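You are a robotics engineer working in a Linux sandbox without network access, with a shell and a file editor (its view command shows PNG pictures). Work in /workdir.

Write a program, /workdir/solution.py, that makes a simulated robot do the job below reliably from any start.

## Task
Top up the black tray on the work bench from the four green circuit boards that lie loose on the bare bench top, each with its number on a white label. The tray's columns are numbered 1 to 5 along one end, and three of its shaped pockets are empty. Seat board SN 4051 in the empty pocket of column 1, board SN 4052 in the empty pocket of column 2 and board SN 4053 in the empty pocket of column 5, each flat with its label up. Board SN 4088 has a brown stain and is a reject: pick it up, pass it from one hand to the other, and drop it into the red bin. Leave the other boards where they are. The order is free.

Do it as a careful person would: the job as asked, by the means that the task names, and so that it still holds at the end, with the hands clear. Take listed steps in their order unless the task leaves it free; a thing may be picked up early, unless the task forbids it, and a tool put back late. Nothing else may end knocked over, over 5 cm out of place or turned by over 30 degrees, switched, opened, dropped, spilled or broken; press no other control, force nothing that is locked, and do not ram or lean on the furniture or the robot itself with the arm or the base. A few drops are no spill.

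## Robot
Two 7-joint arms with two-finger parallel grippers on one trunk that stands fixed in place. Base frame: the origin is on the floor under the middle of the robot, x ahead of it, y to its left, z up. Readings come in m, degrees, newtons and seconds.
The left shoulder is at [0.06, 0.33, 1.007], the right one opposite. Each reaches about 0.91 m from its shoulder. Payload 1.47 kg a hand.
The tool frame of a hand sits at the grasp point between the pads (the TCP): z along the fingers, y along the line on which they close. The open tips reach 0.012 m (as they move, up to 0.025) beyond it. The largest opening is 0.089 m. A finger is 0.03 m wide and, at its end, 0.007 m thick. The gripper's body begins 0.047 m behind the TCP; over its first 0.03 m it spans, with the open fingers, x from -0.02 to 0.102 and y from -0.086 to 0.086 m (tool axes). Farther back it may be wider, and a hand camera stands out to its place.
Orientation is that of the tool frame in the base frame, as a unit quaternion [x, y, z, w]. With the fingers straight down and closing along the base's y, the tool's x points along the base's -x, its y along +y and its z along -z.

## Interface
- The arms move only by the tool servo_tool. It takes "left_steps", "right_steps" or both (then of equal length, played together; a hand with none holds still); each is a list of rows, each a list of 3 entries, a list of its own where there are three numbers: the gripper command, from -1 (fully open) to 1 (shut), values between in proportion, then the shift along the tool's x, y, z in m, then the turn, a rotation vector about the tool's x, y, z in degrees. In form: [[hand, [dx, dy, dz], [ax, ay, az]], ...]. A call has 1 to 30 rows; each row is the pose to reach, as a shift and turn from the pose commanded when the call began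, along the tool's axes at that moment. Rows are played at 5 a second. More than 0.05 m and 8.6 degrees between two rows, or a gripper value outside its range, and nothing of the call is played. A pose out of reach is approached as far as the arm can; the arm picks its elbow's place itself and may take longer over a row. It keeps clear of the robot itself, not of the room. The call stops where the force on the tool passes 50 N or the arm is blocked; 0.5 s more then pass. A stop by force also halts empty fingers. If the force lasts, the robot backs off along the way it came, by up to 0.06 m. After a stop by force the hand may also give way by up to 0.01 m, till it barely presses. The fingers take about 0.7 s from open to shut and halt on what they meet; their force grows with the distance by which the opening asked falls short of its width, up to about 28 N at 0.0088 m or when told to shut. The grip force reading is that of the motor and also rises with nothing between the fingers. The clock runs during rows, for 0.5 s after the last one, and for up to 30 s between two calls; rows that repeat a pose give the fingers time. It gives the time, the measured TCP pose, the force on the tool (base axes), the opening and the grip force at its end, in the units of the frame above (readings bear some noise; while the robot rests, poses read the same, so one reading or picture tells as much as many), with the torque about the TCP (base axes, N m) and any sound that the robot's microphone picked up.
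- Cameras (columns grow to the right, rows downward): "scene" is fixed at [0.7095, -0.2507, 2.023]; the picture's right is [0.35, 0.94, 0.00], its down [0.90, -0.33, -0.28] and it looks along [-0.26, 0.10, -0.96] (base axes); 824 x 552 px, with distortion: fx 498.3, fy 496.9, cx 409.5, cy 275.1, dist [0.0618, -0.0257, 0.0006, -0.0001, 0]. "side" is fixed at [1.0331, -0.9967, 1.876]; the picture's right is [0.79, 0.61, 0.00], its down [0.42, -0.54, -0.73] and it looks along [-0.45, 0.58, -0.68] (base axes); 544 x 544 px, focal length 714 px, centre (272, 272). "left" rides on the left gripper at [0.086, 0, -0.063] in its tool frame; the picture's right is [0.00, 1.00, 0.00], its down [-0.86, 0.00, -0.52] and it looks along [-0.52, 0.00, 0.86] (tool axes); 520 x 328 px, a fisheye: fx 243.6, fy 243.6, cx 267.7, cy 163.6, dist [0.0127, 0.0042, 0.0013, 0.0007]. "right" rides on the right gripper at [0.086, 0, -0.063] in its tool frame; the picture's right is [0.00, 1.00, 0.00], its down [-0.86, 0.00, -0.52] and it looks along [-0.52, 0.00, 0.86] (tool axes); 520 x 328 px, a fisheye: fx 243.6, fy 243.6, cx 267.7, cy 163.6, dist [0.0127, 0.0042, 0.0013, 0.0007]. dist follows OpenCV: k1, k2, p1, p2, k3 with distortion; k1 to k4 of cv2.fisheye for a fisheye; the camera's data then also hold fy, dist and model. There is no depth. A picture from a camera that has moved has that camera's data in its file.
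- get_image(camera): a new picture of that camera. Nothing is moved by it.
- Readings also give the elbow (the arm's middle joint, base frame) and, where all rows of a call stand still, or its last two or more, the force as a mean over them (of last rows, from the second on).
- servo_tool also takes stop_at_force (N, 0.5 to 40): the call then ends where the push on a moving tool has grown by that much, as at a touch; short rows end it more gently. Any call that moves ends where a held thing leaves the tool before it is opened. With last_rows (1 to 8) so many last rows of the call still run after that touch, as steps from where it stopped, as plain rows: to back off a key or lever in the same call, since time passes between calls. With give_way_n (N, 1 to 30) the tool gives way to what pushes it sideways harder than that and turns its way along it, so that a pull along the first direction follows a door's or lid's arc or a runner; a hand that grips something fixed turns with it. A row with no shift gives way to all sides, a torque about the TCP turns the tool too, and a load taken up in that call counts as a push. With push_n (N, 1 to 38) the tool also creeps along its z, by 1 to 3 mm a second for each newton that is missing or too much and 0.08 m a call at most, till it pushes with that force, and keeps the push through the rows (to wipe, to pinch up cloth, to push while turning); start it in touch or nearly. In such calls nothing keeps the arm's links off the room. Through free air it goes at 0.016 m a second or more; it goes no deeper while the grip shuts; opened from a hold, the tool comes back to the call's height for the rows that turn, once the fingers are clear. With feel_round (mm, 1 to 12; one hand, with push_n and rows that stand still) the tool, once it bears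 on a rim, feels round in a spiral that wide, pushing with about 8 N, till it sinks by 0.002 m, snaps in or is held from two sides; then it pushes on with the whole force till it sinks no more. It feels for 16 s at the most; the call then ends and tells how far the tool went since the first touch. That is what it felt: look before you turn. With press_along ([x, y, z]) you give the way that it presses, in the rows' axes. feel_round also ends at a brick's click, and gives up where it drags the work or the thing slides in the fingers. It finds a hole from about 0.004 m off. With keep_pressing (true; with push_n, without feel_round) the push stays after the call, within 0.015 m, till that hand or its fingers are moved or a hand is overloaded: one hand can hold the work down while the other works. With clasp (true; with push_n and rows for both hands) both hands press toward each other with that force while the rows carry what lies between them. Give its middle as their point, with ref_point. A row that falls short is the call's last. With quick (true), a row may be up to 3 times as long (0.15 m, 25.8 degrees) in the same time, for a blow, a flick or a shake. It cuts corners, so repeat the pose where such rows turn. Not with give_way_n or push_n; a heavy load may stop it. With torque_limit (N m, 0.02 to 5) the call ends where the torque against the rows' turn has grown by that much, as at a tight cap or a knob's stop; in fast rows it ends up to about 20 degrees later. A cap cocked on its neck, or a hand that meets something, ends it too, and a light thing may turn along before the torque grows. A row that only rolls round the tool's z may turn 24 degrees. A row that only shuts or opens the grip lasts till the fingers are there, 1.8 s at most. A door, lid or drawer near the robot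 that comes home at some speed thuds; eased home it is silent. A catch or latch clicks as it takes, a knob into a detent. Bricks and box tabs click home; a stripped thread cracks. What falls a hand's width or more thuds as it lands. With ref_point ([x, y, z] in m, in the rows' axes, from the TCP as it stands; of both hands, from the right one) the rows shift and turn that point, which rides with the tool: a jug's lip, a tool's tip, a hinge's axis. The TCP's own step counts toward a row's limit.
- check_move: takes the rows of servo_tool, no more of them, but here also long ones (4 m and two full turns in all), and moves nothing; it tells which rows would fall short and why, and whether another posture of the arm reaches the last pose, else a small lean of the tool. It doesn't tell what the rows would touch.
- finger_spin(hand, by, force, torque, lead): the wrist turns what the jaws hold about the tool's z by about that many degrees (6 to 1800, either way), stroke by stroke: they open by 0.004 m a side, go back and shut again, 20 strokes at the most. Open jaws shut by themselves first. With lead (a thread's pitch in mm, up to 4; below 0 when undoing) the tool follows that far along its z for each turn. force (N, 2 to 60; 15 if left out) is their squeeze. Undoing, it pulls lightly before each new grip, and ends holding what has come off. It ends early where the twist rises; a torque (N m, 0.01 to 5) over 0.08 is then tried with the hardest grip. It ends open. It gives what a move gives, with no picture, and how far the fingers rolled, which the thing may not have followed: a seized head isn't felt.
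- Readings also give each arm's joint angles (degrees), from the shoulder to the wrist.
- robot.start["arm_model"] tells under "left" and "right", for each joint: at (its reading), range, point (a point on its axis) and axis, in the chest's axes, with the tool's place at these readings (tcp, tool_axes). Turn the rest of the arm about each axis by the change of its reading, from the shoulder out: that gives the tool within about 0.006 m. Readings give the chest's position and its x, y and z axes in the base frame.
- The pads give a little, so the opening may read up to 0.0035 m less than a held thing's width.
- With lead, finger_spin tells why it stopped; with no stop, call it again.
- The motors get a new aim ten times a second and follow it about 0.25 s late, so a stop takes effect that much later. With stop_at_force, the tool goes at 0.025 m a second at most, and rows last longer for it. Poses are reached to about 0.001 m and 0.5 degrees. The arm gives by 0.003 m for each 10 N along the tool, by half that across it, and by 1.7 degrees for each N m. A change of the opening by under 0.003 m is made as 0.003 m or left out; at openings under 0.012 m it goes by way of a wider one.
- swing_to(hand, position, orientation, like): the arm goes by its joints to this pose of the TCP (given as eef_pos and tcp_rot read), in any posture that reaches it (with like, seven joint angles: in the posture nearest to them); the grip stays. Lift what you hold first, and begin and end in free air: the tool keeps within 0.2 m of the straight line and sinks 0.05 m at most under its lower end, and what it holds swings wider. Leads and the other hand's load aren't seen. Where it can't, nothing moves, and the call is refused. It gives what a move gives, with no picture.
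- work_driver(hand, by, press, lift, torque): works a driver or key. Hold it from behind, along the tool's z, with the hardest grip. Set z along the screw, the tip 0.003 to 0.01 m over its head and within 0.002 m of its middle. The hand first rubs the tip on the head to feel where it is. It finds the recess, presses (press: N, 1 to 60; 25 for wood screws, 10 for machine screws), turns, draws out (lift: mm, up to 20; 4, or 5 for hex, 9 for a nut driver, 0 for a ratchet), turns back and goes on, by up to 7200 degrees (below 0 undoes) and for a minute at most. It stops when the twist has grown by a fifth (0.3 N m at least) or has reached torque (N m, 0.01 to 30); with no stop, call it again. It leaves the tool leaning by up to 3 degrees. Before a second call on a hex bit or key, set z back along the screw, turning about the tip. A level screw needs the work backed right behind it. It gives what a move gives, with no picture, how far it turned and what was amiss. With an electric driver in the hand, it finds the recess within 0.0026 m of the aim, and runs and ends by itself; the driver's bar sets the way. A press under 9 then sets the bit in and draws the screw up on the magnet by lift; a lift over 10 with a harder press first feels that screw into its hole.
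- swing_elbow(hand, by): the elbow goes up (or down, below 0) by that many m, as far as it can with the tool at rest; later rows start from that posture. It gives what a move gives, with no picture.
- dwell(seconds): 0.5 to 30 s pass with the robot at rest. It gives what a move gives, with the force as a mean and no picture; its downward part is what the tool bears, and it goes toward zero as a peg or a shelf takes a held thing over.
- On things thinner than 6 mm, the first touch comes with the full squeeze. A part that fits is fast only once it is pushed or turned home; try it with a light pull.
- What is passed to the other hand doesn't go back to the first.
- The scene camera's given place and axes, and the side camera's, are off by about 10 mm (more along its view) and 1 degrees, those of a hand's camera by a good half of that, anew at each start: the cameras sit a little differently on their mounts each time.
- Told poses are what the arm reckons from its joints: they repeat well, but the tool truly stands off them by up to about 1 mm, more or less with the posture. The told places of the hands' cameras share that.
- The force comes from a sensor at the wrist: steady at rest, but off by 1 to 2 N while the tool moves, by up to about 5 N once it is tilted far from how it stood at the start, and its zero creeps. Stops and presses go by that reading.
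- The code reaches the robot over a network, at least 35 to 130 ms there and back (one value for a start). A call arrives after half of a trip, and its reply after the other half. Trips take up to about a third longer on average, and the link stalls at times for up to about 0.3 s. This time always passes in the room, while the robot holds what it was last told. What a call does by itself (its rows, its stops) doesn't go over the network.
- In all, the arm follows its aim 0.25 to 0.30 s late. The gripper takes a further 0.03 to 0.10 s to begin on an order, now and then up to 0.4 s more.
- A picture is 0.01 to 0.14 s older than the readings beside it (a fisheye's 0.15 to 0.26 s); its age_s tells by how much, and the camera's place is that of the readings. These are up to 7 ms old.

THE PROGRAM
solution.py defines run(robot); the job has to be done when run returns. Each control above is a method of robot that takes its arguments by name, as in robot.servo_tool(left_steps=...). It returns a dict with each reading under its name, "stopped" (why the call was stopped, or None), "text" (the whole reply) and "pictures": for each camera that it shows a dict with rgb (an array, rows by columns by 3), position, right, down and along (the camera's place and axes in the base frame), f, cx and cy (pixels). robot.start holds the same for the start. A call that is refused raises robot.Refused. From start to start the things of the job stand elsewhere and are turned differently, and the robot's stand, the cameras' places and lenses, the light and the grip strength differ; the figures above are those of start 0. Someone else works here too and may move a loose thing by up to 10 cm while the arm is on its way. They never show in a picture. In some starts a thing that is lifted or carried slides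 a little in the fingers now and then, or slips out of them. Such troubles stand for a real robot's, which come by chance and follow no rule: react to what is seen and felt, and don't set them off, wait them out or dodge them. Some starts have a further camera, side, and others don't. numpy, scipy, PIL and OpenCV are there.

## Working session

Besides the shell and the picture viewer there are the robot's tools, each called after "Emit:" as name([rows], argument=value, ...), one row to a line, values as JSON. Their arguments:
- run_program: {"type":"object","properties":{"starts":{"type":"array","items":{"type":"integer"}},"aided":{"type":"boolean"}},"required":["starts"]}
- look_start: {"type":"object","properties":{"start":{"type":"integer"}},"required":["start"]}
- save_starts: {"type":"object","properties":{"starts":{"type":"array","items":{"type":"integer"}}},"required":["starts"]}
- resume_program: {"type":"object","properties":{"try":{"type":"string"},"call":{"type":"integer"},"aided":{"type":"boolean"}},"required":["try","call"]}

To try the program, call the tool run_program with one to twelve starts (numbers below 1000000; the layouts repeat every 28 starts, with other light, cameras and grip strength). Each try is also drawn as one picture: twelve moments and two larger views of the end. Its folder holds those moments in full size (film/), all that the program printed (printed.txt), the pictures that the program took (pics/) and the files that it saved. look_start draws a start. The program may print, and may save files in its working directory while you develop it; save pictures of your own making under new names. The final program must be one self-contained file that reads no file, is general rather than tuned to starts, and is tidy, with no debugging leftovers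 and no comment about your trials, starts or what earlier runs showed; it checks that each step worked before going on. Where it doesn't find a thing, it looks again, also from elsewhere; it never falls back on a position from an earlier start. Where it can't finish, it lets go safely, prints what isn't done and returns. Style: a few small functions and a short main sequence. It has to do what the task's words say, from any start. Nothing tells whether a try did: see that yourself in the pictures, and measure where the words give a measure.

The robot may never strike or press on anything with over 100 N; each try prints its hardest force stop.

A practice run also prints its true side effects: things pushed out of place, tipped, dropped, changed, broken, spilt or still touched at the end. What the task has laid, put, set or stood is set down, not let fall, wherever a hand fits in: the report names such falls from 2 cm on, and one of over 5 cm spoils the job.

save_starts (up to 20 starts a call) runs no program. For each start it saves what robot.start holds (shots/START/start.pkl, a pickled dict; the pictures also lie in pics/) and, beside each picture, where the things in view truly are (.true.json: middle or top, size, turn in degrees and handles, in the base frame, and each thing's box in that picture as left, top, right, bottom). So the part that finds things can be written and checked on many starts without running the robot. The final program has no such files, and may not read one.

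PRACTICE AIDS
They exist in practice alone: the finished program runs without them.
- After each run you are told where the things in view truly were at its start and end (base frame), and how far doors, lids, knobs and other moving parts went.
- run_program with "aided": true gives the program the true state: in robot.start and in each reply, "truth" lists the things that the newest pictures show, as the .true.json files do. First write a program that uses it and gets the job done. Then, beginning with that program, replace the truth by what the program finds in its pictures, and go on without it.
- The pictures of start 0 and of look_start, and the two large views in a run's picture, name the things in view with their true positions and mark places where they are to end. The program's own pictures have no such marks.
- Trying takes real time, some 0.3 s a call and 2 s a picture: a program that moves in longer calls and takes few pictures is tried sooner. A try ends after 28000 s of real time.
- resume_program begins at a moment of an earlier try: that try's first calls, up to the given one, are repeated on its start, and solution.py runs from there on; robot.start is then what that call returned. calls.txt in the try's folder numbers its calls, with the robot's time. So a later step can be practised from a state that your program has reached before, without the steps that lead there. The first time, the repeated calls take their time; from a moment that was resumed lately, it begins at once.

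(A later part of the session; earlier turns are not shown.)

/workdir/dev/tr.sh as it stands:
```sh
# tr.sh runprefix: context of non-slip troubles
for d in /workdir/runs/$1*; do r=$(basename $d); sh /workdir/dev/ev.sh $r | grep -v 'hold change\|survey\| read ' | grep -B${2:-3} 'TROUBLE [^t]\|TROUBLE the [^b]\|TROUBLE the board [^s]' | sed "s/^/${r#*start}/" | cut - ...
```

```bash
cd /workdir && cat dev/p4.py dev/p5.py
```

```text
# ---------------------------------------------------------------- the bench

CLUTTER_HEIGHT, MAP_CELL, MAP_HALF = 0.1, 0.004, (0.52, 0.96)


class Bench:
    """What stands on the bench, as last seen."""

    def __init__(self):
        self.tray = pose((0.6, 0, BENCH_HEIGHT + SEAT), 180 * UP)
        self.ground = self.bin = self.clutter = self.last_place = None
        self.boards, self.pockets = [], {}

    @property
    def top(self):
        return self.tray[2, 3] - SEAT

    @property
    def foot(self):
        return self.tray @ pose((0.006, 0, -SEAT))

    def pocket(self, number):
        return self.tray @ CELLS[self.pockets[number]]

    def cell_of(self, board, slack=0.008):
        """The cell in whose pocket the board lies flat, if any."""
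        for cell, place in CELLS.items():
            if np.all(np.abs(carry(inv(self.tray @ place) @ board, BOARD_CORNERS[::2]) - BOARD_CORNERS[::2]) < (slack + 0.004, slack + 0.004, slack)):
                return cell

    def update(self, view, tray):
        """Takes the bin, the boards on the bare top and all other things from the scene picture."""
        self.tray = tray
        ground = self.ground = pose(tray[:3, 3] - SEAT * UP, heading(tray) * UP)
        self.bin = spot_bin(view, ground[:3, 3], (0.7, 0.7))
        self.boards = [board for board in spot_boards(view, ground, MAP_HALF) if box_gap(board[:3, 3], self.foot, TRAY)[0] > 0]
        colours, seen = view.flat(ground, MAP_HALF, MAP_CELL / 2)
        red, _, blue = cv2.split(np.log(blur(colours, 1.2)[::2, ::2].clip(0.03)))
        rows, columns = np.indices(red.shape) * MAP_CELL
        points = carry(ground, np.dstack([columns - MAP_HALF[0], rows - MAP_HALF[1], 0 * rows]))
        unknown = cv2.erode(np.uint8(seen[::2, ::2]), np.ones((5, 5))) > 0
        for frame, size, margin in [(self.foot, TRAY, 0.03), (self.bin, BIN, 0.025)] + [(board, BOARD, 0.012) for board in self.boards]:
            unknown &= box_gap(points, frame, size)[0] > margin
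        beside_tray = unknown & (box_gap(points, self.foot, (TRAY[0], TRAY[1] + 0.4, 0))[0] < 0)
        shade, tint = (value - np.percentile(value[beside_tray], 60) for value in (red, red - blue))
        sharp = (cv2.morphologyEx(shade, cv2.MORPH_GRADIENT, np.ones((3, 3))) > 0.17) & (cv2.dilate(tint, np.ones((5, 5))) < 0.2)
        taken = cv2.morphologyEx(np.uint8(unknown & (sharp | (shade < -0.38) | (tint < -0.12))), cv2.MORPH_CLOSE, np.ones((21, 21)))
        taken = cv2.morphologyEx(taken, cv2.MORPH_OPEN, np.ones((5, 5)))
        self.clutter = MAP_CELL * (cv2.distanceTransform(1 - taken, cv2.DIST_L2, 5) - cv2.distanceTransform(taken, cv2.DIST_L2, 5))

    def gaps(self, points):
        """How far the points keep, sideways and upward, from the top, the tray's plate, its walls and each other thing."""
        cells = ((carry(inv(self.ground), points)[..., :2].clip(np.negative(MAP_HALF), MAP_HALF) + MAP_HALF) / MAP_CELL).round().astype(int)
        height = points[..., 2] - self.top
        return np.array([(0 * height - 1, height), box_gap(points, self.foot, (*TRAY[:2], SEAT + PLATE)), box_gap(points, self.foot, TRAY, 0.012),
                         (self.clutter[cells[..., 1], cells[..., 0]], height - CLUTTER_HEIGHT),
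                         box_gap(points, self.bin, BIN, 0.004)] + [box_gap(points, board, BOARD) for board in self.boards])

    def low_way(self, tools, held, via):
        """The poses, shifted so that the held board goes by this point and passes just safely over what is in its way."""
        middles = (tools @ held)[:, :2, 3]
        corners = np.array([middles[0], middles[0] if via is None else via[:2], middles[-1]])
        far = np.cumsum([0, *norm(np.diff(corners, axis=0), axis=1) + 1e-6])
        tools[:, :2, 3] += np.transpose([np.interp(np.linspace(0, far[-1], len(tools)), far, line) for line in corners.T]) - middles
        lifts = np.zeros(len(tools)) - 1
        for points, margin in ((hand_points(0.04), 0.012), (carry(held, BOARD_CORNERS), 0.028)):
            beside, above = self.gaps(carry_each(tools, points)).swapaxes(0, 1)
            lifts = np.maximum(lifts, np.where(beside < 0.018, margin - above, -1).max((0, 2)))
        lifts[[0, -1]] = lifts[[0, -1]].clip(0)
        steps = np.arange(len(tools))
        tools[:, 2, 3] = (tools[:, 2, 3] + lifts - 0.006 * np.abs(steps - steps[:, None])).max(1)
        return tools

    def tightness(self, points):
        """For each set of points, a cost that grows as it nears anything; what is only roughly known counts more."""
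        gaps = self.gaps(points).max(1).min(-1)
        room = np.minimum(gaps[2], (gaps[4:].min(0) + 0.003) / 4)
        unsure = np.interp(gaps[3], (-0.02, -0.001, 0.003, 0.015), (24, 15, 4, 0), left=np.inf)
        return np.where((room > 0.0005) & (gaps[0] > -0.005) & (gaps[1] > -0.002), (0.003 / room) ** 2 + unsure, np.inf)

    def blindness(self, boards, grips):
        """For each board pose and grip, a cost for how much of the board is hidden from the hand's camera."""
        way = np.linspace(0.1, 0.7, 7)[:, None, None, None]
        lines = way * carry_each(grips, [CAMERA]) + (1 - way) * (BOARD_CORNERS[4::2] * 0.9)
        return 6 * (self.gaps(carry_each(boards, lines))[2:].max(1).min((0, 2)) < 0).mean(-1)

    def planes(self, at):
        """Planes near this point on which a board may lie: flat on something, upside down, or leaning on the tray's wall."""
        x, y, _ = carry(inv(self.foot), at)
        levels = [pose((*at[:2], self.top + height)) for height in (0, SEAT + PLATE, BIN[2])]
        wall = self.foot @ pose((x, np.sign(y) * (TRAY[1] / 2 - 0.006), TRAY[2]), -90 * np.sign(y) * UP + 90 * UP)
        slopes = [wall @ pose(turn=(tilt, 0, 0)) for tilt in (-70, -55, -40, 20, 35, 50)]
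        return levels + [level @ pose(0.011 * UP, (180, 0, 0)) for level in levels[:2]] + slopes

    def loose_board(self, view, at, open_cells):
        """The board near this point that the picture shows best, leaving out those in pockets other than these."""
        fits = [match_board(view, guess) for plane in self.planes(at) if view.faces(plane) == (plane[2, 2] > 0)
                for guess in spot_boards(view, plane, (0.14, 0.14), 0.4)]
        fits += [(self.tray @ place, 0.75) for cell, place in CELLS.items() if cell not in open_cells]
        counted, found = [], []
        for board, share in sorted(fits, key=lambda fit: -fit[1]):
            ends = view.project(carry(board, [(-0.04, 0, 0), (0.04, 0, 0)]))
            if share > 0.52 and all(np.abs(ends - other).max() > 14 for other in counted):
                counted.append(ends)
                if self.cell_of(board, 0.011) in (None, *open_cells) and spot_boards(view, board, (0.003, 0.003), 0.5):
                    found.append((board, share - 3 * norm((board[:3, 3] - at)[:2])))
        return max(found, key=lambda fit: fit[1])[0] if found else None

    def free_places(self, board, distances):
        """Level poses round this board, on its support and away from the bench's edge, each with the room round it."""
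        support = self.top + (SEAT + PLATE) * (box_gap(board[:3, 3], self.foot, TRAY)[0] < -0.006)
        places = np.array([(*board[:2, 3] + distance * np.array([np.cos(a), np.sin(a)]), support) for distance in distances for a in np.arange(8) * np.pi / 4])
        beside, above = self.gaps(places + 0.002 * UP).swapaxes(0, 1)
        room = np.minimum(np.where(above < 0, beside, 1).min(0), TRAY[0] / 2 - carry(inv(self.foot), places)[:, 0])
        return [(pose(places[k]), room[k]) for k in np.argsort(-room) if room[k] > 0.02]

    def in_bin(self, view):
        """Whether the picture shows a board inside the bin and not across its rim."""
        rim = spot_bin(view, self.bin[:3, 3], (0.22, 0.22)) @ pose(BIN[2] * UP)
        inside, around = (green_area(view, rim, np.divide(BIN[:2], 2) + margin) for margin in (0.002, 0.016))
        return inside > 3 and around - inside < 1


# ---------------------------------------------------------------- grips

def tips_at(point, yaw, lean, opening):
    """Tool pose that puts the finger tips on this point; as it leans more, their lower corner."""
    corner = -0.015 * np.sign(lean)
    shift = corner * max(0, 1 - abs(lean) / 45) ** 2
    return pose(point) @ pointing_down(yaw) @ pose((shift, 0, 0), (0, lean, 0)) @ pose((-corner, 0, -tip_reach(opening)))


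def aimed(at, distance, yaw, lean):
    """Tool pose whose camera has this point at that distance, a little above the middle of its picture."""
    turned = pointing_down(yaw, lean)
    return pose(at - carry(turned, CAMERA + distance * np.array([-0.326, 0, 0.946]))) @ turned


def stances(places, yaws, pitches):
    """Board poses over each place, turned and pitched, with their lowest corner at its height."""
    turns = [pose(turn=yaw * UP) @ pose(turn=(0, pitch, 0)) for yaw in yaws for pitch in pitches]
    return np.array([place @ pose(-carry(turn, BOARD_CORNERS)[:, 2].min() * UP) @ turn for place in places for turn in turns])


# Ways to hold a board: the tool's pose on it, the width between the fingers, and a cost.
CONNECTOR_GRIPS = [(tips_at((*CONNECTOR, height), yaw, lean, width), width, cost + shallow + (lean / 25) ** 2)
                   for yaw, width, cost in ((0, 0.035, 0), (90, 0.018, 1), (-90, 0.018, 1), (180, 0.035, 2))
                   for lean in range(-30, 50, 10) for height, shallow in ((0.007, 0), (0.0095, 3))]
UNDERSIDE_GRIPS = [(pose(turn=(180, 0, 0)) @ tips_at(point, yaw, 55, width), width, 0)
                   for point, yaw, width in (((0.024, 0, -0.009), 180, 0.058), ((-0.026, 0.0095, -0.009), 0, 0.039))]
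EDGE_GRIP = pose((0.012 + tip_reach(BOARD[1]), 0, 0.001)) @ pointing_down(180, 90)


# ---------------------------------------------------------------- the job

Plan = collections.namedtuple("Plan", "cost arm board grip width goal")


class Job:
    """The steps of the job, and what is still to do."""

    def __init__(self, robot):
        readings = dict(robot.start)
        self.robot, self.bench = robot, Bench()
        self.arms = [Arm(robot, readings, self.bench, name) for name in ("left", "right")]
        self.todo, self.places, self.setbacks, self.passed_to = set(NUMBERS), [], 0, None
        self.chance = np.random.default_rng(0)

    def other(self, arm):
        return self.arms[arm is self.arms[0]]

    def easiest(self, costs, what):
        """Index of the lowest cost; after setbacks, other good choices get their turn."""
        costs = np.array(costs) + self.chance.uniform(0, 0.3 * min(self.setbacks, 6), np.shape(costs))
        if not np.isfinite(costs).any():
            raise Trouble(f"there is no way to {what}")
        return np.unravel_index(costs.argmin(), costs.shape)

    def strain(self, arm, tools, openings):
        """For each tool pose, a cost for how tight and awkward it is; infinite where the hand cannot be."""
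        shape, tools = np.shape(tools)[:-2], np.reshape(tools, (-1, 4, 4))
        costs = self.bench.tightness(np.array([carry(tool, hand_points(opening)) for tool, opening in zip(tools, np.broadcast_to(openings, shape).flat)]))
        if np.isfinite(costs).any():
            costs[np.isfinite(costs)] += arm.effort(tools[np.isfinite(costs)])
        return costs.reshape(shape)

    def park(self, arm, spin=0):
        """Takes the arm aside, clear of the bench and of the scene camera's view."""
        ahead = 15 * round(heading(self.bench.tray @ pose(turn=180 * UP)) / 15)
        arm.travel(arm.placed(ahead - 90 * arm.sense, 0.33, BENCH_HEIGHT + 0.3, 0, 0, spin))

    def look_at(self, at, distances):
        """A picture of this point, taken by the handier camera from one of these distances."""
        views = [(distance, aimed(at, distance, yaw, lean)) for distance in distances for yaw in range(0, 360, 24) for lean in (-10, 0, 15, 30, 45)]
        distances, tools = zip(*[view for view in views if carry(view[1], hand_points(0.089))[:, 2].min() > at[2] + 0.02])
        side, choice = self.easiest([self.strain(arm, tools, 0.089) + 40 * np.array(distances) + [1.5 * far + abs(spin) / 400 for _, far, *_, spin in map(arm.polar, tools)]
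                                     for arm in self.arms], "look there")
        arm = self.arms[side]
        self.park(self.other(arm))
        if arm.grip > -1:
            arm.set_opening(0.089)
        arm.reach(tools[choice])
        return arm.look()

    def scene(self):
        """The scene picture with both arms aside, and roughly where it shows the tray."""
        for arm in self.arms:
            for spin in (0, 60, -60, 120):
                if arm.gauged < 0.75 and arm.grip == -1:
                    self.park(arm, spin)
                    arm.look()
            self.park(arm)
        view = View(self.robot.get_image(camera="scene")["pictures"]["scene"])
        return view, spot_tray(view, pose((0.55, 0, BENCH_HEIGHT + SEAT)), (0.6, 0.95))

    def survey(self):
        """Finds the tray, its empty pockets and the bin, and lists the places where a loose board may lie."""
        bench = self.bench
        view, rough = self.scene()
        if not near(bench.tray, rough, 1, 8):
            bench.tray = rough
            view, rough = self.scene()
        bench.update(view, rough)
        tray = fit_tray(self.look_at(carry(rough, (0.1, 0, 0)), [0.23]), rough)
        view.camera = tray @ inv(rough) @ view.camera
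        bench.update(view, tray)
        bench.pockets = bench.pockets or empty_pockets(view, tray)
        if self.passed_to and self.binned():
            self.done(REJECT)
        seen = sorted((board[:3, 3] for board in bench.boards), key=lambda at: box_gap(at, bench.foot, TRAY)[0] + self.chance.uniform(0, 0.02 * self.setbacks))
        elsewhere = carry(tray, [(0.12, -0.1, 0), (0.12, 0.1, 0), (0.16, -0.3, 0), (-0.05, 0.3, 0), (0.16, -0.55, 0), (-0.05, 0.1, 0), (0.16, 0.3, 0), (-0.15, 0.45, 0)])
        self.places = [at for at in (bench.last_place, *seen, *elsewhere) if at is not None]
        bench.last_place = None

    def binned(self):
        return self.bench.in_bin(self.look_at(self.bench.bin[:3, 3] + BIN[2] * UP, [0.2]))

    def open_cells(self):
        return [cell for number, cell in self.bench.pockets.items() if number in self.todo]

    def done(self, number):
        self.todo.discard(number)
        self.bench.last_place = None
        if number == REJECT:
            self.passed_to = None

    def identify(self, board):
        """The board's exact pose from close by, and its number; none for a board in a pocket that is settled."""
        misfits = np.array([0 if number in self.todo else 0.5 for number in NUMBERS])
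        for _ in range(3):
            view = self.look_at(carry(board, (0.02, 0.004, 0)), (0.105, 0.12, 0.135, 0.15, 0.18))
            board = fit_board(view, [board])
            if self.bench.cell_of(board) not in (None, *self.open_cells()):
                return board, None
            misfits = misfits + read_label(view, board)
            if np.diff(np.sort(misfits))[0] > 0.15:
                return board, NUMBERS[misfits.argmin()]
            self.setbacks += 1
        raise Trouble("the label cannot be read")

    def drops(self):
        """Poses low in the bin in which to let the reject go, and their costs."""
        goals = stances([self.bench.bin @ pose(height * UP) for height in (0.02, 0.04, 0.065)], (0, 180), (0, -45, -65))
        return goals, np.repeat([0, 2, 6], 6)

    def meetings(self, taker):
        """Poses low over the tray in which this arm can take the board by its edges, and their costs."""
        places = [pose(carry(self.bench.tray, (x, y, PLATE + 0.03))) for x in (0.15, 0.07) for y in (-0.08, 0, 0.08)]
        goals = stances(places, 90 * (taker is self.arms[0]) - 90 * (taker is self.arms[1]) + np.arange(-60, 61, 20), (-25, -45))
        costs = self.strain(taker, goals @ EDGE_GRIP, 0.089) + taker.effort(goals @ EDGE_GRIP @ pose(-0.1 * UP))
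        costs += 8 * np.maximum(0.62, [taker.polar(goal)[1] for goal in goals]) - 5
        costs += self.strain(taker, self.drops()[0] @ EDGE_GRIP, 0.068).min()
        return goals[np.argsort(costs)[:16]], np.sort(costs)[:16]

    def goals(self, arm, board, number):
        """Where this arm may take the board, and the costs; a board without a number lies upside down."""
        if number is None:
            return stances([place for place, _ in self.bench.free_places(board, (0.04, 0.1))[:3]] or [board], range(0, 360, 30), (-70, 70)), 0
        if number != REJECT:
            return np.array([self.bench.pocket(number) @ pose(0.008 * UP)]), 0
        return self.drops() if arm is self.passed_to else self.meetings(self.other(arm))

    def plan(self, arm, board, number, boards):
        """The best way for this arm to take the board from one of these poses, which come with costs."""
        grips, widths, costs = map(np.array, zip(*(CONNECTOR_GRIPS if number else UNDERSIDE_GRIPS)))
        if number == REJECT and arm is not self.passed_to:
            costs = np.where(carry_each(grips, hand_points(0.04))[..., 0].max(1) < 0.085, costs, np.inf)
        poses, extra = map(np.array, zip(*boards))
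        starts = self.strain(arm, poses[:, None] @ grips, widths + 0.016) + self.bench.blindness(poses, grips) + costs + extra[:, None]
        good = np.argsort(starts.min(0))[:12 if number == REJECT else None]
        if not np.isfinite(starts).any():
            return Plan(np.inf, arm, *[None] * 4)
        goals, costs = self.goals(arm, board, number)
        ends = self.strain(arm, goals @ grips[good, None], widths[good, None] + 0.01) + self.bench.blindness(goals, grips[good]).T + costs
        totals = starts[:, good, None] + ends
        start, grip, goal = self.easiest(totals.clip(max=99), "take the board")
        return Plan(totals[start, grip, goal], arm, poses[start], grips[good[grip]], widths[good[grip]], goals[goal])

    def hover(self, arm, board, grip, opening):
        """Brings the hand over its place on the board, and gives the board's pose as seen from there."""
        self.park(self.other(arm))
        arm.travel(board @ grip)
        arm.set_opening(opening)
        arm.reach(pose(0.025 * UP) @ board @ grip)
        seen = fit_board(arm.look(), [board])
        if not near(board, seen, 0.01, 10):
            raise Trouble("the board is not where it was expected")
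        return seen

    def slide(self, board, goal, worth=np.inf):
        """Slides the board to the goal under a finger tip, if that costs less than it is worth; tells whether it did."""
        at = carry(board, (0.006, 0.004, 0.004 * (board[2, 2] > 0)))
        tools = np.array([tips_at(at, yaw, lean, 0) for yaw in range(0, 360, 30) for lean in (0, -15, 15, 30)])
        shift = pose(np.append(goal[:2, 3], board[2, 3]), (heading(goal) - heading(board)) * UP) @ pose(-board[:3, 3])
        costs = [self.strain(arm, [tools, shift @ tools], 0).max(0) + [0, 1, 1, 2] * 12 for arm in self.arms]
        if np.min(costs) >= worth:
            return False
        side, choice = self.easiest(costs, "slide the board")
        arm, grip = self.arms[side], inv(board) @ tools[choice]
        tool = self.hover(arm, board, grip, 0) @ grip
        self.bench.last_place = goal[:3, 3]
        arm.move(pose(-0.015 * UP) @ tool, touch=3)
        arm.move(shift @ pose(-0.001 * UP) @ arm.tool, touch=12, push_n=6, press_along=(-arm.tool[2, :3]).tolist())
        arm.move(pose(0.03 * UP) @ arm.tool)
        self.places.insert(0, goal[:3, 3])
        return True

    def make_room(self, board, number, arms, cost):
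        """Slides a board that costs this much to take to a better place, if there is one; tells whether it did."""
        if number in COLUMNS and near(board, self.bench.pocket(number), 0.015, 15):
            return self.slide(board, self.bench.pocket(number))
        level = pose(turn=heading(board) * UP) @ (np.eye(4) if number else pose(0.011 * UP, (180, 0, 0)))
        freed = [(place @ pose(turn=turn * UP) @ level, 7 + abs(turn) / 30 - 50 * min(room, 0.08))
                 for place, room in self.bench.free_places(board, [0.045])[:4] for turn in (0, -35, 35)]
        if not freed:
            return False
        better = min((self.plan(arm, board, number, freed) for arm in arms), key=lambda plan: plan.cost)
        return better.cost <= cost and self.slide(board, better.board if better.cost < np.inf else freed[0][0], cost)

    def pick(self, plan):
        """Lifts the board as planned, and checks how it is held."""
        arm = plan.arm
        board = self.hover(arm, plan.board, plan.grip, plan.width + 0.016)
        if not arm.move(board @ plan.grip, touch=4) and not near(arm.tool, board @ plan.grip, 0.003, 3):
            raise Trouble("the fingers met something")
        self.bench.last_place = board[:3, 3]
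        arm.take(board, plan.width)
        arm.move(pose(0.028 * UP) @ arm.tool)
        arm.check_hold()

    def convey(self, arm, goal):
        """Carries the board to above a pose over the tray, crossing the wall squarely."""
        tray = self.bench.tray
        arm.travel(goal @ inv(arm.held), carry(tray, carry(inv(tray), (arm.tool @ arm.held)[:3, 3]).clip((0, -0.13, 0), (0.168, 0.13, 0))))
        arm.refuge = arm.tool

    def align(self, arm, number):
        """Measures board and pocket in one picture; gives the board's pose and the camera's place, from the pocket."""
        view = arm.check_hold()
        view.hide(arm.tool @ arm.held, [BOARD_CORNERS])
        self.bench.tray = fit_tray(view, self.bench.tray)
        back = inv(self.bench.pocket(number))
        return back @ arm.tool @ arm.held, carry(back, view.camera[:3, 3])

    def seat(self, arm, number):
        """Lowers the board into its pocket till the finger tips meet the tray, and lets it go.

        If it lands on the rim, its height is known, and with that how far off it was seen."""
        def above(height):
            return self.bench.pocket(number) @ pose(height * UP - miss) @ inv(arm.held)

        miss = np.zeros(3)
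        self.convey(arm, self.bench.pocket(number) @ pose(0.025 * UP))
        self.align(arm, number)
        for tries in range(8):
            arm.move(above(0.025), touch=4)
            if not near(self.align(arm, number)[0], pose(0.025 * UP - miss), 0.0025, 2):
                continue
            bottom = above(PLATE - carry(inv(arm.held), hand_blocks(arm.read("opening")))[..., 2].min())
            arm.move(bottom, touch=3)
            if arm.tool[2, 3] < bottom[2, 3] + 0.0035:
                break
            board, camera = self.align(arm, number)
            ray = board[:3, 3] - camera
            miss = ray / ray[2] * np.clip(PLATE - carry(board, BOARD_CORNERS)[:, 2].min(), -0.003, 0.003)
            miss = (miss + self.chance.uniform(-0.0003, 0.0003, 3) * tries) * (1, 1, 0)
        else:
            raise Trouble(f"board SN {number} does not go into its pocket")
        arm.release()
        arm.move(pose(0.03 * UP) @ arm.tool)
        pocket = self.bench.pocket(number)
        if self.bench.cell_of(fit_board(arm.look(), [pocket, pocket @ pose(0.008 * UP)])) != self.bench.pockets[number]:
            raise Trouble(f"board SN {number} does not lie flat in its pocket")

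    def hand_over(self, giver, meeting):
        """The other hand takes the board by its edges, from the label's end."""
        taker = self.other(giver)
        self.convey(giver, meeting)
        taker.set_opening(0.089)
        taker.travel(giver.tool @ giver.held @ EDGE_GRIP @ pose(-0.1 * UP))
        giver.check_hold()
        board = giver.tool @ giver.held
        taker.move(board @ EDGE_GRIP @ pose(-0.045 * UP))
        if not taker.move(board @ EDGE_GRIP, touch=5):
            raise Trouble("the taking hand met something")
        taker.take(board, BOARD[1])
        giver.release(0.016)
        if taker.read("opening") > BOARD[1] - 0.004:
            self.passed_to = taker
        giver.move(giver.tool @ pose(-0.05 * UP))
        self.park(giver)
        taker.check_hold()

    def discard(self, arm):
        """Lets the board go low inside the bin."""
        def low():
            goals, costs = self.drops()
            tools = goals @ inv(arm.held)
            return tools[self.easiest(self.strain(arm, tools, 0.068) + costs + [gap(arm.tool, tool)[1] / 90 for tool in tools], "reach the bin")]

        arm.travel(pose(0.07 * UP) @ low())
        view = arm.look()
        view.hide(arm.tool @ arm.held, [BOARD_CORNERS])
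        self.bench.bin = spot_bin(view, self.bench.bin[:3, 3], (0.22, 0.22))
        arm.reach(low())
        arm.release()
        self.park(arm)
        if not self.binned():
            raise Trouble("the reject is not in the bin")

    def turn_over(self, arm, goal):
        """Stands the board on one end, leaning label up, and lets it lie down."""
        arm.travel(goal @ inv(arm.held))
        arm.move(pose(-0.01 * UP) @ goal @ inv(arm.held), touch=3)
        arm.release(0.05)
        arm.move(pose(0.05 * UP) @ arm.tool)
        self.places.insert(0, goal[:3, 3])

    def handle(self, board):
        """Takes one loose board a step further: frees it, turns it over, seats it or discards it."""
        bench = self.bench
        bench.boards = [other for other in bench.boards if gap(other, board)[0] > 0.04]
        board, number = self.identify(board) if board[2, 2] > 0 else (board, None)
        if bench.cell_of(board):
            return self.done(number) if bench.cell_of(board) == bench.pockets.get(number) else None
        arms = [self.passed_to] if self.passed_to and number not in COLUMNS else self.arms
        plan = min((self.plan(arm, board, number, [(board, 0)]) for arm in arms), key=lambda plan: plan.cost)
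        if plan.cost > 8 and self.make_room(board, number, arms, plan.cost):
            return
        if plan.cost == np.inf:
            raise Trouble("the board cannot be taken where it lies")
        self.pick(plan)
        if number is None:
            return self.turn_over(plan.arm, plan.goal)
        if number != REJECT:
            self.seat(plan.arm, number)
        else:
            if plan.arm is not self.passed_to:
                self.hand_over(plan.arm, plan.goal)
            self.discard(self.passed_to)
        self.done(number)

    def step(self):
        """Looks at the next place, and handles the board that lies there."""
        if not self.places:
            return self.survey()
        at = np.append(self.places.pop(0)[:2], self.bench.top + 0.03)
        board = self.bench.loose_board(self.look_at(at, [0.2]), at, self.open_cells())
        if board is not None and (REJECT in self.todo or box_gap(board[:3, 3], self.bench.bin, BIN)[0] > 0):
            self.handle(board)

    def let_go(self):
        """Sets down a board that is still held, at the last safe place, and lifts both hands clear."""
        for arm in sorted(self.arms, key=lambda arm: arm.held is not None):
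            if arm.held is not None:
                arm.travel(arm.refuge)
                arm.move(pose(-0.06 * UP) @ arm.refuge, touch=3)
            if arm.grip == 1:
                arm.release(0.012)
            self.park(arm)

    def attempt(self, action, tries=1):
        """Tells whether the action worked; each failure calls for a new survey."""
        for _ in range(tries):
            try:
                action()
                return True
            except (Trouble, self.robot.Refused) as trouble:
                print(f"Setback: {trouble}")
                self.places, self.setbacks = [], self.setbacks + 1
        return False


def run(robot):
    job = Job(robot)
    for _ in range(70):
        if job.todo and not job.attempt(job.step):
            job.attempt(job.let_go, tries=3)
    job.attempt(job.let_go, tries=3)
    for number in sorted(job.todo):
        print(f"Not done: board SN {number}")
```

```bash
cd /workdir && cat dev/w.py dev/lib.py dev/ev.sh dev/t_s2.py dev/t_plan.py dev/t_why2.py; ls runs | tail -30
```

```text
# ---- development only
import pickle, sys, time as _time
LOG, EV, JOB = [], [], []
def _six(T): return np.r_[T[:3, 3] * 1000, turn_of(T)].round(1)
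def _who():
    f, names = sys._getframe(2), []
    while f and len(names) < 12: names.append(f.f_code.co_name); f = f.f_back
    return [n for n in names if not n.startswith('_') and n not in ('look', 'call', 'move', '<genexpr>', 'inner', 'run')]
def ev(*a):
    EV.append(f"{JOB[0].arms[0].readings['time_s']:6.1f} " + ' '.join(map(str, a))); open('events.txt', 'w').write('\n'.join(EV) + '\n')
class _Robot:
    n = 0
    def __init__(s, r): s.r = r
    def __getattr__(s, k): return getattr(s.r, k)
    def get_image(s, camera):
        s.last = s.r.get_image(camera=camera)
        if camera == 'scene':
            LOG.append(('scene', 'scene', s.last['pictures']['scene'], {}, s.last.get('truth'))); ev('look', len(LOG) - 1, 'scene')
        return s.last
def _wrap(owner, name, after=None, before=None):
    old = getattr(owner, name) if owner else globals()[name]
    def inner(*a, **k):
        if before: before(*a, **k)
        out = old(*a, **k)
        if after: after(out, *a, **k)
        return out
    if owner: setattr(owner, name, inner)
    else: globals()[name] = inner
def _look(v, self):
    who = _who()
    LOG.append((who[0], self.name, v.lens, {'mount': self.mount, 'held': self.held, 'tray': JOB[0].bench.tray, 'who': who, **{k: x for k, x in self.readings.items() if k not in ('pictures', 'truth', 'text', 'arm_model')}}, self.robot.last.get('truth')))
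    ev('look', len(LOG) - 1, self.name, who[:3], 'gauged', round(self.gauged, 2))
_call = Arm.call
def _c(self, method, **kw):
    try: s = _call(self, method, **kw)
    finally:
        r = self.readings
        if r['stopped'] or 'heard' in r['text'] or 'sound' in r['text']: ev('STOP', self.name, _who()[:3], str(r['stopped'])[:70], self.read('contact_force'), self.read('eef_pos'), [l for l in r['text'].split('\n') if 'sound' in l or 'heard' in l])
    if _who()[0] == 'set_opening' and self.grip == 1: ev('opening', self.name, self.read('opening'), self.read('contact_force'))
    return s
Arm.call = _c
def _lean(g): return f"{round(heading(g))}/{round(np.degrees(np.arcsin(g[2, 0])))}"
_wrap(Job, '__init__', lambda o, s, r: JOB.append(s))
_wrap(Arm, 'look', _look)
_wrap(Arm, 'swing', before=lambda s, g: (ev('SWING', s.name, _who()[:4], s.polar(s.tool).round(2), s.polar(g).round(2), s.read('joint angles')), print('SWING')))
_wrap(Job, 'pick', before=lambda s, p: ev('PICK', p.arm.name, _six(p.board), _lean(p.grip), round(p.cost, 1), 'goal', _six(inv(s.bench.tray) @ p.goal)))
_wrap(Job, 'slide', before=lambda s, b, g, *a: ev('SLIDE', _six(b), _six(g)), after=lambda o, *a: ev('slid', o))
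_wrap(Job, 'align', lambda o, *a: ev('align', _six(o[0])))
_wrap(Job, 'identify', lambda o, *a: ev('IDENT', o[1], _six(o[0])))
_wrap(Job, 'done', lambda o, s, n: (ev('DONE', n), print('done', n, round(s.arms[0].readings['time_s']))))
_wrap(Job, 'survey', lambda o, s: ev('survey tray', _six(s.bench.tray), 'bin', _six(s.bench.bin), 'boards', [list(_six(b)[[0, 1, 5]].astype(int).tolist()) for b in s.bench.boards]))
_wrap(Job, 'hand_over', lambda o, *a: ev('PASSED'))
_wrap(Bench, 'loose_board', lambda o, s, v, at, c: ev('loose', (at * 1000).round(), None if o is None else _six(o)))
_wrap(None, 'read_label', lambda m, *a: ev('read', (m - m.min()).round(2)))
_wrap(Trouble, '__init__', lambda o, s, m: ev('TROUBLE', m, _who()[:4]))
_hold = Arm.check_hold
def _h(self):
    old = self.held; v = _hold(self); ev('hold change', _six(inv(old) @ self.held), 'share', round(match_board(v, self.tool @ self.held)[1], 2)); return v
Arm.check_hold = _h
_step = Job.step
def _s(self):
    if self.arms[0].readings['time_s'] > 1100: self.todo and print('TIME', self.todo); self.todo = set(); return
    _step(self)
Job.step = _s
_run = run
def run(robot):
    np.set_printoptions(suppress=True, linewidth=200)
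    try: _run(_Robot(robot))
    finally: pickle.dump(LOG, open('log.pkl', 'wb'))
from util import *
for _k in range(6): exec(open(f'/workdir/dev/p{_k}.py').read())
np.set_printoptions(precision=4,suppress=True,linewidth=160)
def u8(a): return np.clip(a,0,255).astype(np.uint8)
def toolof(rd,h): return pose(rd[h+'_eef_pos'],Rotation.from_quat(rd[h+'_tcp_rot']).as_rotvec(degrees=True))
def six(T): return np.r_[T[:3,3]*1000,turn_of(T)].round(1)
def draw(v,model,frame,s=2,reach=2):
    im=cv2.resize(u8(v.rgb*200*(0.6+0.4*v.clear[...,None])),None,fx=s,fy=s,interpolation=cv2.INTER_CUBIC)
    n,o,st,seen=v.edge_offsets(model,frame,reach); px=v.project(carry(frame,model[:,0]))
    for p,a,b,c in zip(px,o,st,seen):
        if c: cv2.circle(im,tuple(int(round(x)) for x in (p+.5)*s-.5),1,(0,0,255) if abs(a)<.9 and b>.01 else (255,0,0),-1)
    return im
def truetray(T):
    t=[t for t in T if t['name']=='station tray pocket B1'][0]
    return pose(t['top'],(0,0,t['yaw']-90))@inv(CELLS[1,1])
def log(run): return pickle.load(open(f'/workdir/runs/{run}/log.pkl','rb'))
def trueboards(T): return [pose((*t['centre'][:2],t['foot_top_z'][0]),(0,0,t['yaw']-90)) for t in T if t['name']=='circuit board' and 'centre' in t]
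def pic(p): return {**{k:(np.array(v) if isinstance(v,list) else v) for k,v in json.load(open(p+'.json')).items()},'rgb':cv2.imread(p+'.png')[...,::-1].copy()}
def scenebench(n,b=None):
    s=start(n); T=truth(n); b=b or Bench(); v=View(s['pictures']['scene'])
    rough=spot_tray(v,pose((.55,0,.88+SEAT)),(.6,.95)); tray=truetray(T); v.camera=tray@inv(rough)@v.camera
    b.update(v,tray); b.pockets={'4051':(1,1),'4052':(1,2),'4053':(0,5)}; b.rough=rough
    return b,v,T
# ev.sh run [from to]: condensed events
grep -v ' look ' /workdir/runs/$1/events.txt | awk -v a=${2:-0} -v b=${3:-99999} '$1>=a && $1<=b' | sed 's/  */ /g; s/stopped in row \([0-9]*\) ([a-z]* hand): the force on the tool changed by as much/touch\1/; s/, .handle.\(, .step.\)*//' | cut -c1-170
from t_ls import *
def looks(run,a,b): return [int(l.split()[2]) for l in open(f'/workdir/runs/{run}/events.txt') if ' look ' in l and a<=float(l.split()[0])<=b]
if __name__=='__main__':
  ims=[]
  for run,ts in (('014_start16',(186.3,188.1,573.4,575.6)),('014_start3',(255.8,257.8,260.5)),('014_start20',(285.4,374.2))):
    L=log(run)
    for t in ts:
        i=looks(run,t-.01,t+.01)[0]; v=viewof(L[i]); rd=L[i][3]; tool=toolof(rd,L[i][1])
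        if rd['held'] is not None: print(run,i,t,'board',six(tool@rd['held']),'tray',six(rd['tray']),'mount',six(rd['mount']))
        im=L[i][2]['rgb'].copy(); cv2.putText(im,f'{run[4:]} {i}',(5,20),0,.6,(255,255,0),2); ims.append(im)
  save('g',grid(ims,3))
from lib import *
import sys,time
class R: pass
class Stop(Exception): pass
def one(n):
    r=R(); r.start=start(n); job=Job(r); b,v,T=scenebench(n,job.bench)
    boards=sorted([x for x in trueboards(T) if x[2,3]<.89],key=lambda x:carry(inv(b.tray),x[:3,3])[1]); out=[]; t0=time.time()
    def pick(p): 
        g=inv(b.tray)@p.goal
        raise Stop(f"{p.arm.name[0]} {round(heading(p.grip)):4d}/{round(np.degrees(np.arcsin(p.grip[2,0]))):3d} {p.cost:4.1f}"+(f" at {six(g)[:2]} y{round(heading(p.goal))} p{round(np.degrees(np.arcsin(g[2,0])))}" if num=='4088' else ''))
    def hover(arm,board,grip,opening): raise Stop(f"SLIDE {arm.name[0]} {round(np.degrees(np.arcsin((board@grip)[2,0])))}")
    job.pick=pick; job.hover=hover
    for B,num in zip(boards,('4088','4051','4051','4053')):
        job.identify=lambda x:(x,num); b.boards=boards if num!='4088' else []
        try: job.handle(B)
        except (Stop,Trouble) as e: out.append(f'{num[2:]} {e}'.ljust(18))
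    return f'{n:2d} '+' | '.join(out[::-1])+f' {time.time()-t0:.0f}s'
from multiprocessing import Pool
for line in Pool(4).map(one,list(map(int,sys.argv[1:])) or range(28)): print(line)
from lib import *
import sys
class R: pass
n=int(sys.argv[1]); r=R(); r.start=start(n); job=Job(r); b,v,T=scenebench(n,job.bench)
for t in T: print(t['name'], {k:t[k] for k in t if k not in('name','box')}) if 'pocket' not in t['name'] and t['name']!='circuit board' else 0
boards=sorted([x for x in trueboards(T) if x[2,3]<.89],key=lambda x:carry(inv(b.tray),x[:3,3])[1]); B=boards[int(sys.argv[2])]
print(six(B), six(b.tray)); b.boards=[x for x in boards if x is not B]
for arm in job.arms[1:]:
  print(arm.polar(B))
  for g,w,c in CONNECTOR_GRIPS[::2]:
    t=B@g; e=arm.effort(t[None])[0]; e0=arm.postures(t[None])[0][0]
    gp=b.gaps(carry(t,hand_points(w+.016))[None]).max(1).min(-1)[:,0]
    t2=b.pocket('4053')@pose(.008*UP)@g
    print(round(heading(g)),round(np.degrees(np.arcsin(g[2,0]))),round(e0,1),round(e,1),(gp*1000).round(0), job.strain(arm,t2[None],w+.01).round(1))
010_start63
010_start65
010_start9
010_start93
011_start14
011_start28
012_start0
012_start35
012_start9
012_start93
013_start1
013_start14
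014_start0
014_start16
014_start20
014_start3
014_start5
014_start9
015_start100
015_start101
015_start102
015_start103
015_start104
015_start105
015_start106
015_start107
015_start108
015_start109
015_start110
015_start111
```

```bash
cd /workdir && sh dev/ev.sh 015_start103 150 520; echo ----; sh dev/tr.sh 015_start107 | head -40; echo; sh dev/tr.sh 015_start108 | head -40
```

```text
 169.8 opening right 0.0353 [ 0.1 -0.2 0.1]
 171.0 hold change [-0.2 -1.7 -0.2 -0. -0. 0.1] share 0.68
 174.1 TROUBLE the board slipped out of the right hand ['travel', 'convey', 'seat']
 174.1 STOP right ['travel', 'convey', 'seat'] stopped in row 5 (right hand): the held thing left the tool; the comma [-0.3 -0.1 -0.4] [ 0.5134 -0.0126 1.0141] []
 198.0 survey tray [ 665.8 -220.7 911.6 -0.3 -1.5 179.3] bin [ 458.8 -511.7 880.6 0. 0. 0. ] boards [[769, -597, 0], [516, 267, -6], [564, 68, 113]]
 204.1 loose [487. 11. 911.] None
 222.9 loose [564. 69. 911.] [564. 85. 891.5 65.3 167.5 -0.1]
 222.9 PICK left [564. 85. 891.5 65.3 167.5 -0.1] -180/-55 5.6 goal [ 205.6 -303.3 8. -70.5 -41. -102.1]
 238.6 opening left 0.0581 [0.2 0.2 0.4]
 239.8 TROUBLE the board is not where it was expected ['fit_board', 'check_hold', 'pick']
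 253.9 STOP left ['let_go', 'attempt', '<module>'] touch3 [-0.2 0. 0.5] [0.5371 0.1076 0.9071] []
 275.2 survey tray [ 667. -221.1 912.2 -1.1 -1.3 179.2] bin [ 460. -512.1 881.2 0. 0. 0. ] boards [[772, -597, -6], [517, 267, -6], [563, 68, 107]]
 293.4 loose [562. 86. 911.] [562.4 84.8 892.4 64.2 168. -0.1]
 293.4 PICK left [562.4 84.8 892.4 64.2 168. -0.1] -180/-55 2.1 goal [ 208.7 -303.2 10.3 -70.1 -41.4 -102.4]
 310.1 opening left 0.0581 [-0.1 0.3 0.3]
 311.3 hold change [-0.4 0.2 -0.7 0.1 -0.4 -0.1] share 0.82
 323.2 STOP left ['turn_over'] stopped in row 14 (left hand): the force on the tool changed by as muc [0. 0.3 1.1] [0.4752 0.1077 0.949 ] []
 332.7 loose [462. 85. 911.] [479. 112.5 881.5 -0.4 -0.8 59.4]
 342.9 read [1.11 0. 0.85 2.36]
 342.9 IDENT 4052 [478.8 112.9 880.8 -0.1 -0.5 59.4]
 342.9 PICK right [478.8 112.9 880.8 -0.1 -0.5 59.4] 0/0 0.7 goal [ 56. -73.5 8. -0. 0. -0. ]
 369.1 opening right 0.0353 [ 0.3 -0.3 -0.5]
 370.3 hold change [-0.2 -2. -0.3 0.1 -0.2 0.6] share 0.69
 372.4 TROUBLE the board slipped out of the right hand ['travel', 'convey', 'seat']
 372.4 STOP right ['travel', 'convey', 'seat'] stopped in row 6 (right hand): the held thing left the tool; the comma [ 0. 0. -0.3] [ 0.4946 -0.0002 1.0172] []
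 393.9 survey tray [ 665.3 -221.7 911.2 0.1 -1.5 179.2] bin [ 458.3 -512.7 880.2 0. 0. 0. ] boards [[768, -598, 0], [471, 78, 77], [516, 266, -6]]
 410.2 loose [489. 35. 910.] [470.9 73.4 884.5 -3.9 -1.1 77.5]
 422.8 read [0.95 0. 0.77 2.27]
 422.8 IDENT 4052 [469.7 74.9 880.7 0.3 0.2 77.4]
 422.8 PICK right [469.7 74.9 880.7 0.3 0.2 77.4] 0/0 0.8 goal [ 56. -73.5 8. -0. -0. -0. ]
 451.2 opening right 0.0353 [0.5 0.3 0.4]
 452.4 hold change [ 1.2 -1.9 0.4 -0.1 -0.1 0.6] share 0.73
 458.5 hold change [-1.9 1.1 -6.2 0.6 7. -1. ] share 0.65
 458.5 align [-1.8 2.8 37. -1.3 7.6 -1.3]
 460.4 hold change [0.2 0.5 0.4 1. 1.1 0.1] share 0.67
 460.4 align [ 0.5 0.2 25.7 0.6 0.8 0.2]
 465.3 DONE 4052
 484.9 loose [471. 78. 911.] None
 501.7 loose [ 768. -598. 911.] [ 775.9 -596.9 881. 3.2 -2.5 -2.8]
 512.4 TROUBLE the board is not where it was expected ['fit_board', 'identify']
----
107 212.6 TROUBLE the board slipped out of the left hand ['pick', 'attempt']
107 212.6 STOP left ['pick'] stopped in row 3 (left hand): the held thing left the tool; the comman [-0.5 0. -0.4] [0.5517 0.1846 0.9438] []
107 255.3 loose [518. 199. 910.] [516.3 197.4 879.8 2.2 -1.4 138.3]
107 265.6 TROUBLE the board is not where it was expected ['fit_board', 'identify']
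107--
107 487.5 STOP right ['seat'] stopped in row 5 (right hand): the force on the tool changed by as muc [0.4 0.4 0.9] [ 0.5806 -0.2181 0.9623] []
107 487.5 align [ 1. 0.4 16.6 0. 0.7 0.9]
107 488.9 align [-1.1 -2.1 24.7 0.4 -0.3 -0.1]
107 494.0 TROUBLE board SN 4053 does not lie flat in its pocket ['seat', 'attempt']

108 53.9 loose [514. 219. 913.] [515.4 213.3 881.4 -0.5 0.2 9. ]
108 63.5 TROUBLE the board is not where it was expected ['fit_board', 'identify']
108--
108 195.0 opening right 0.0168 [0.1 0.3 0. ]
108 204.9 align [-0.8 -2.8 43. 0.7 0.9 -0.2]
108 206.9 align [-0.6 0.3 25.8 0.2 0.2 0.3]
108 211.9 TROUBLE board SN 4053 does not lie flat in its pocket ['seat', 'attempt']
```

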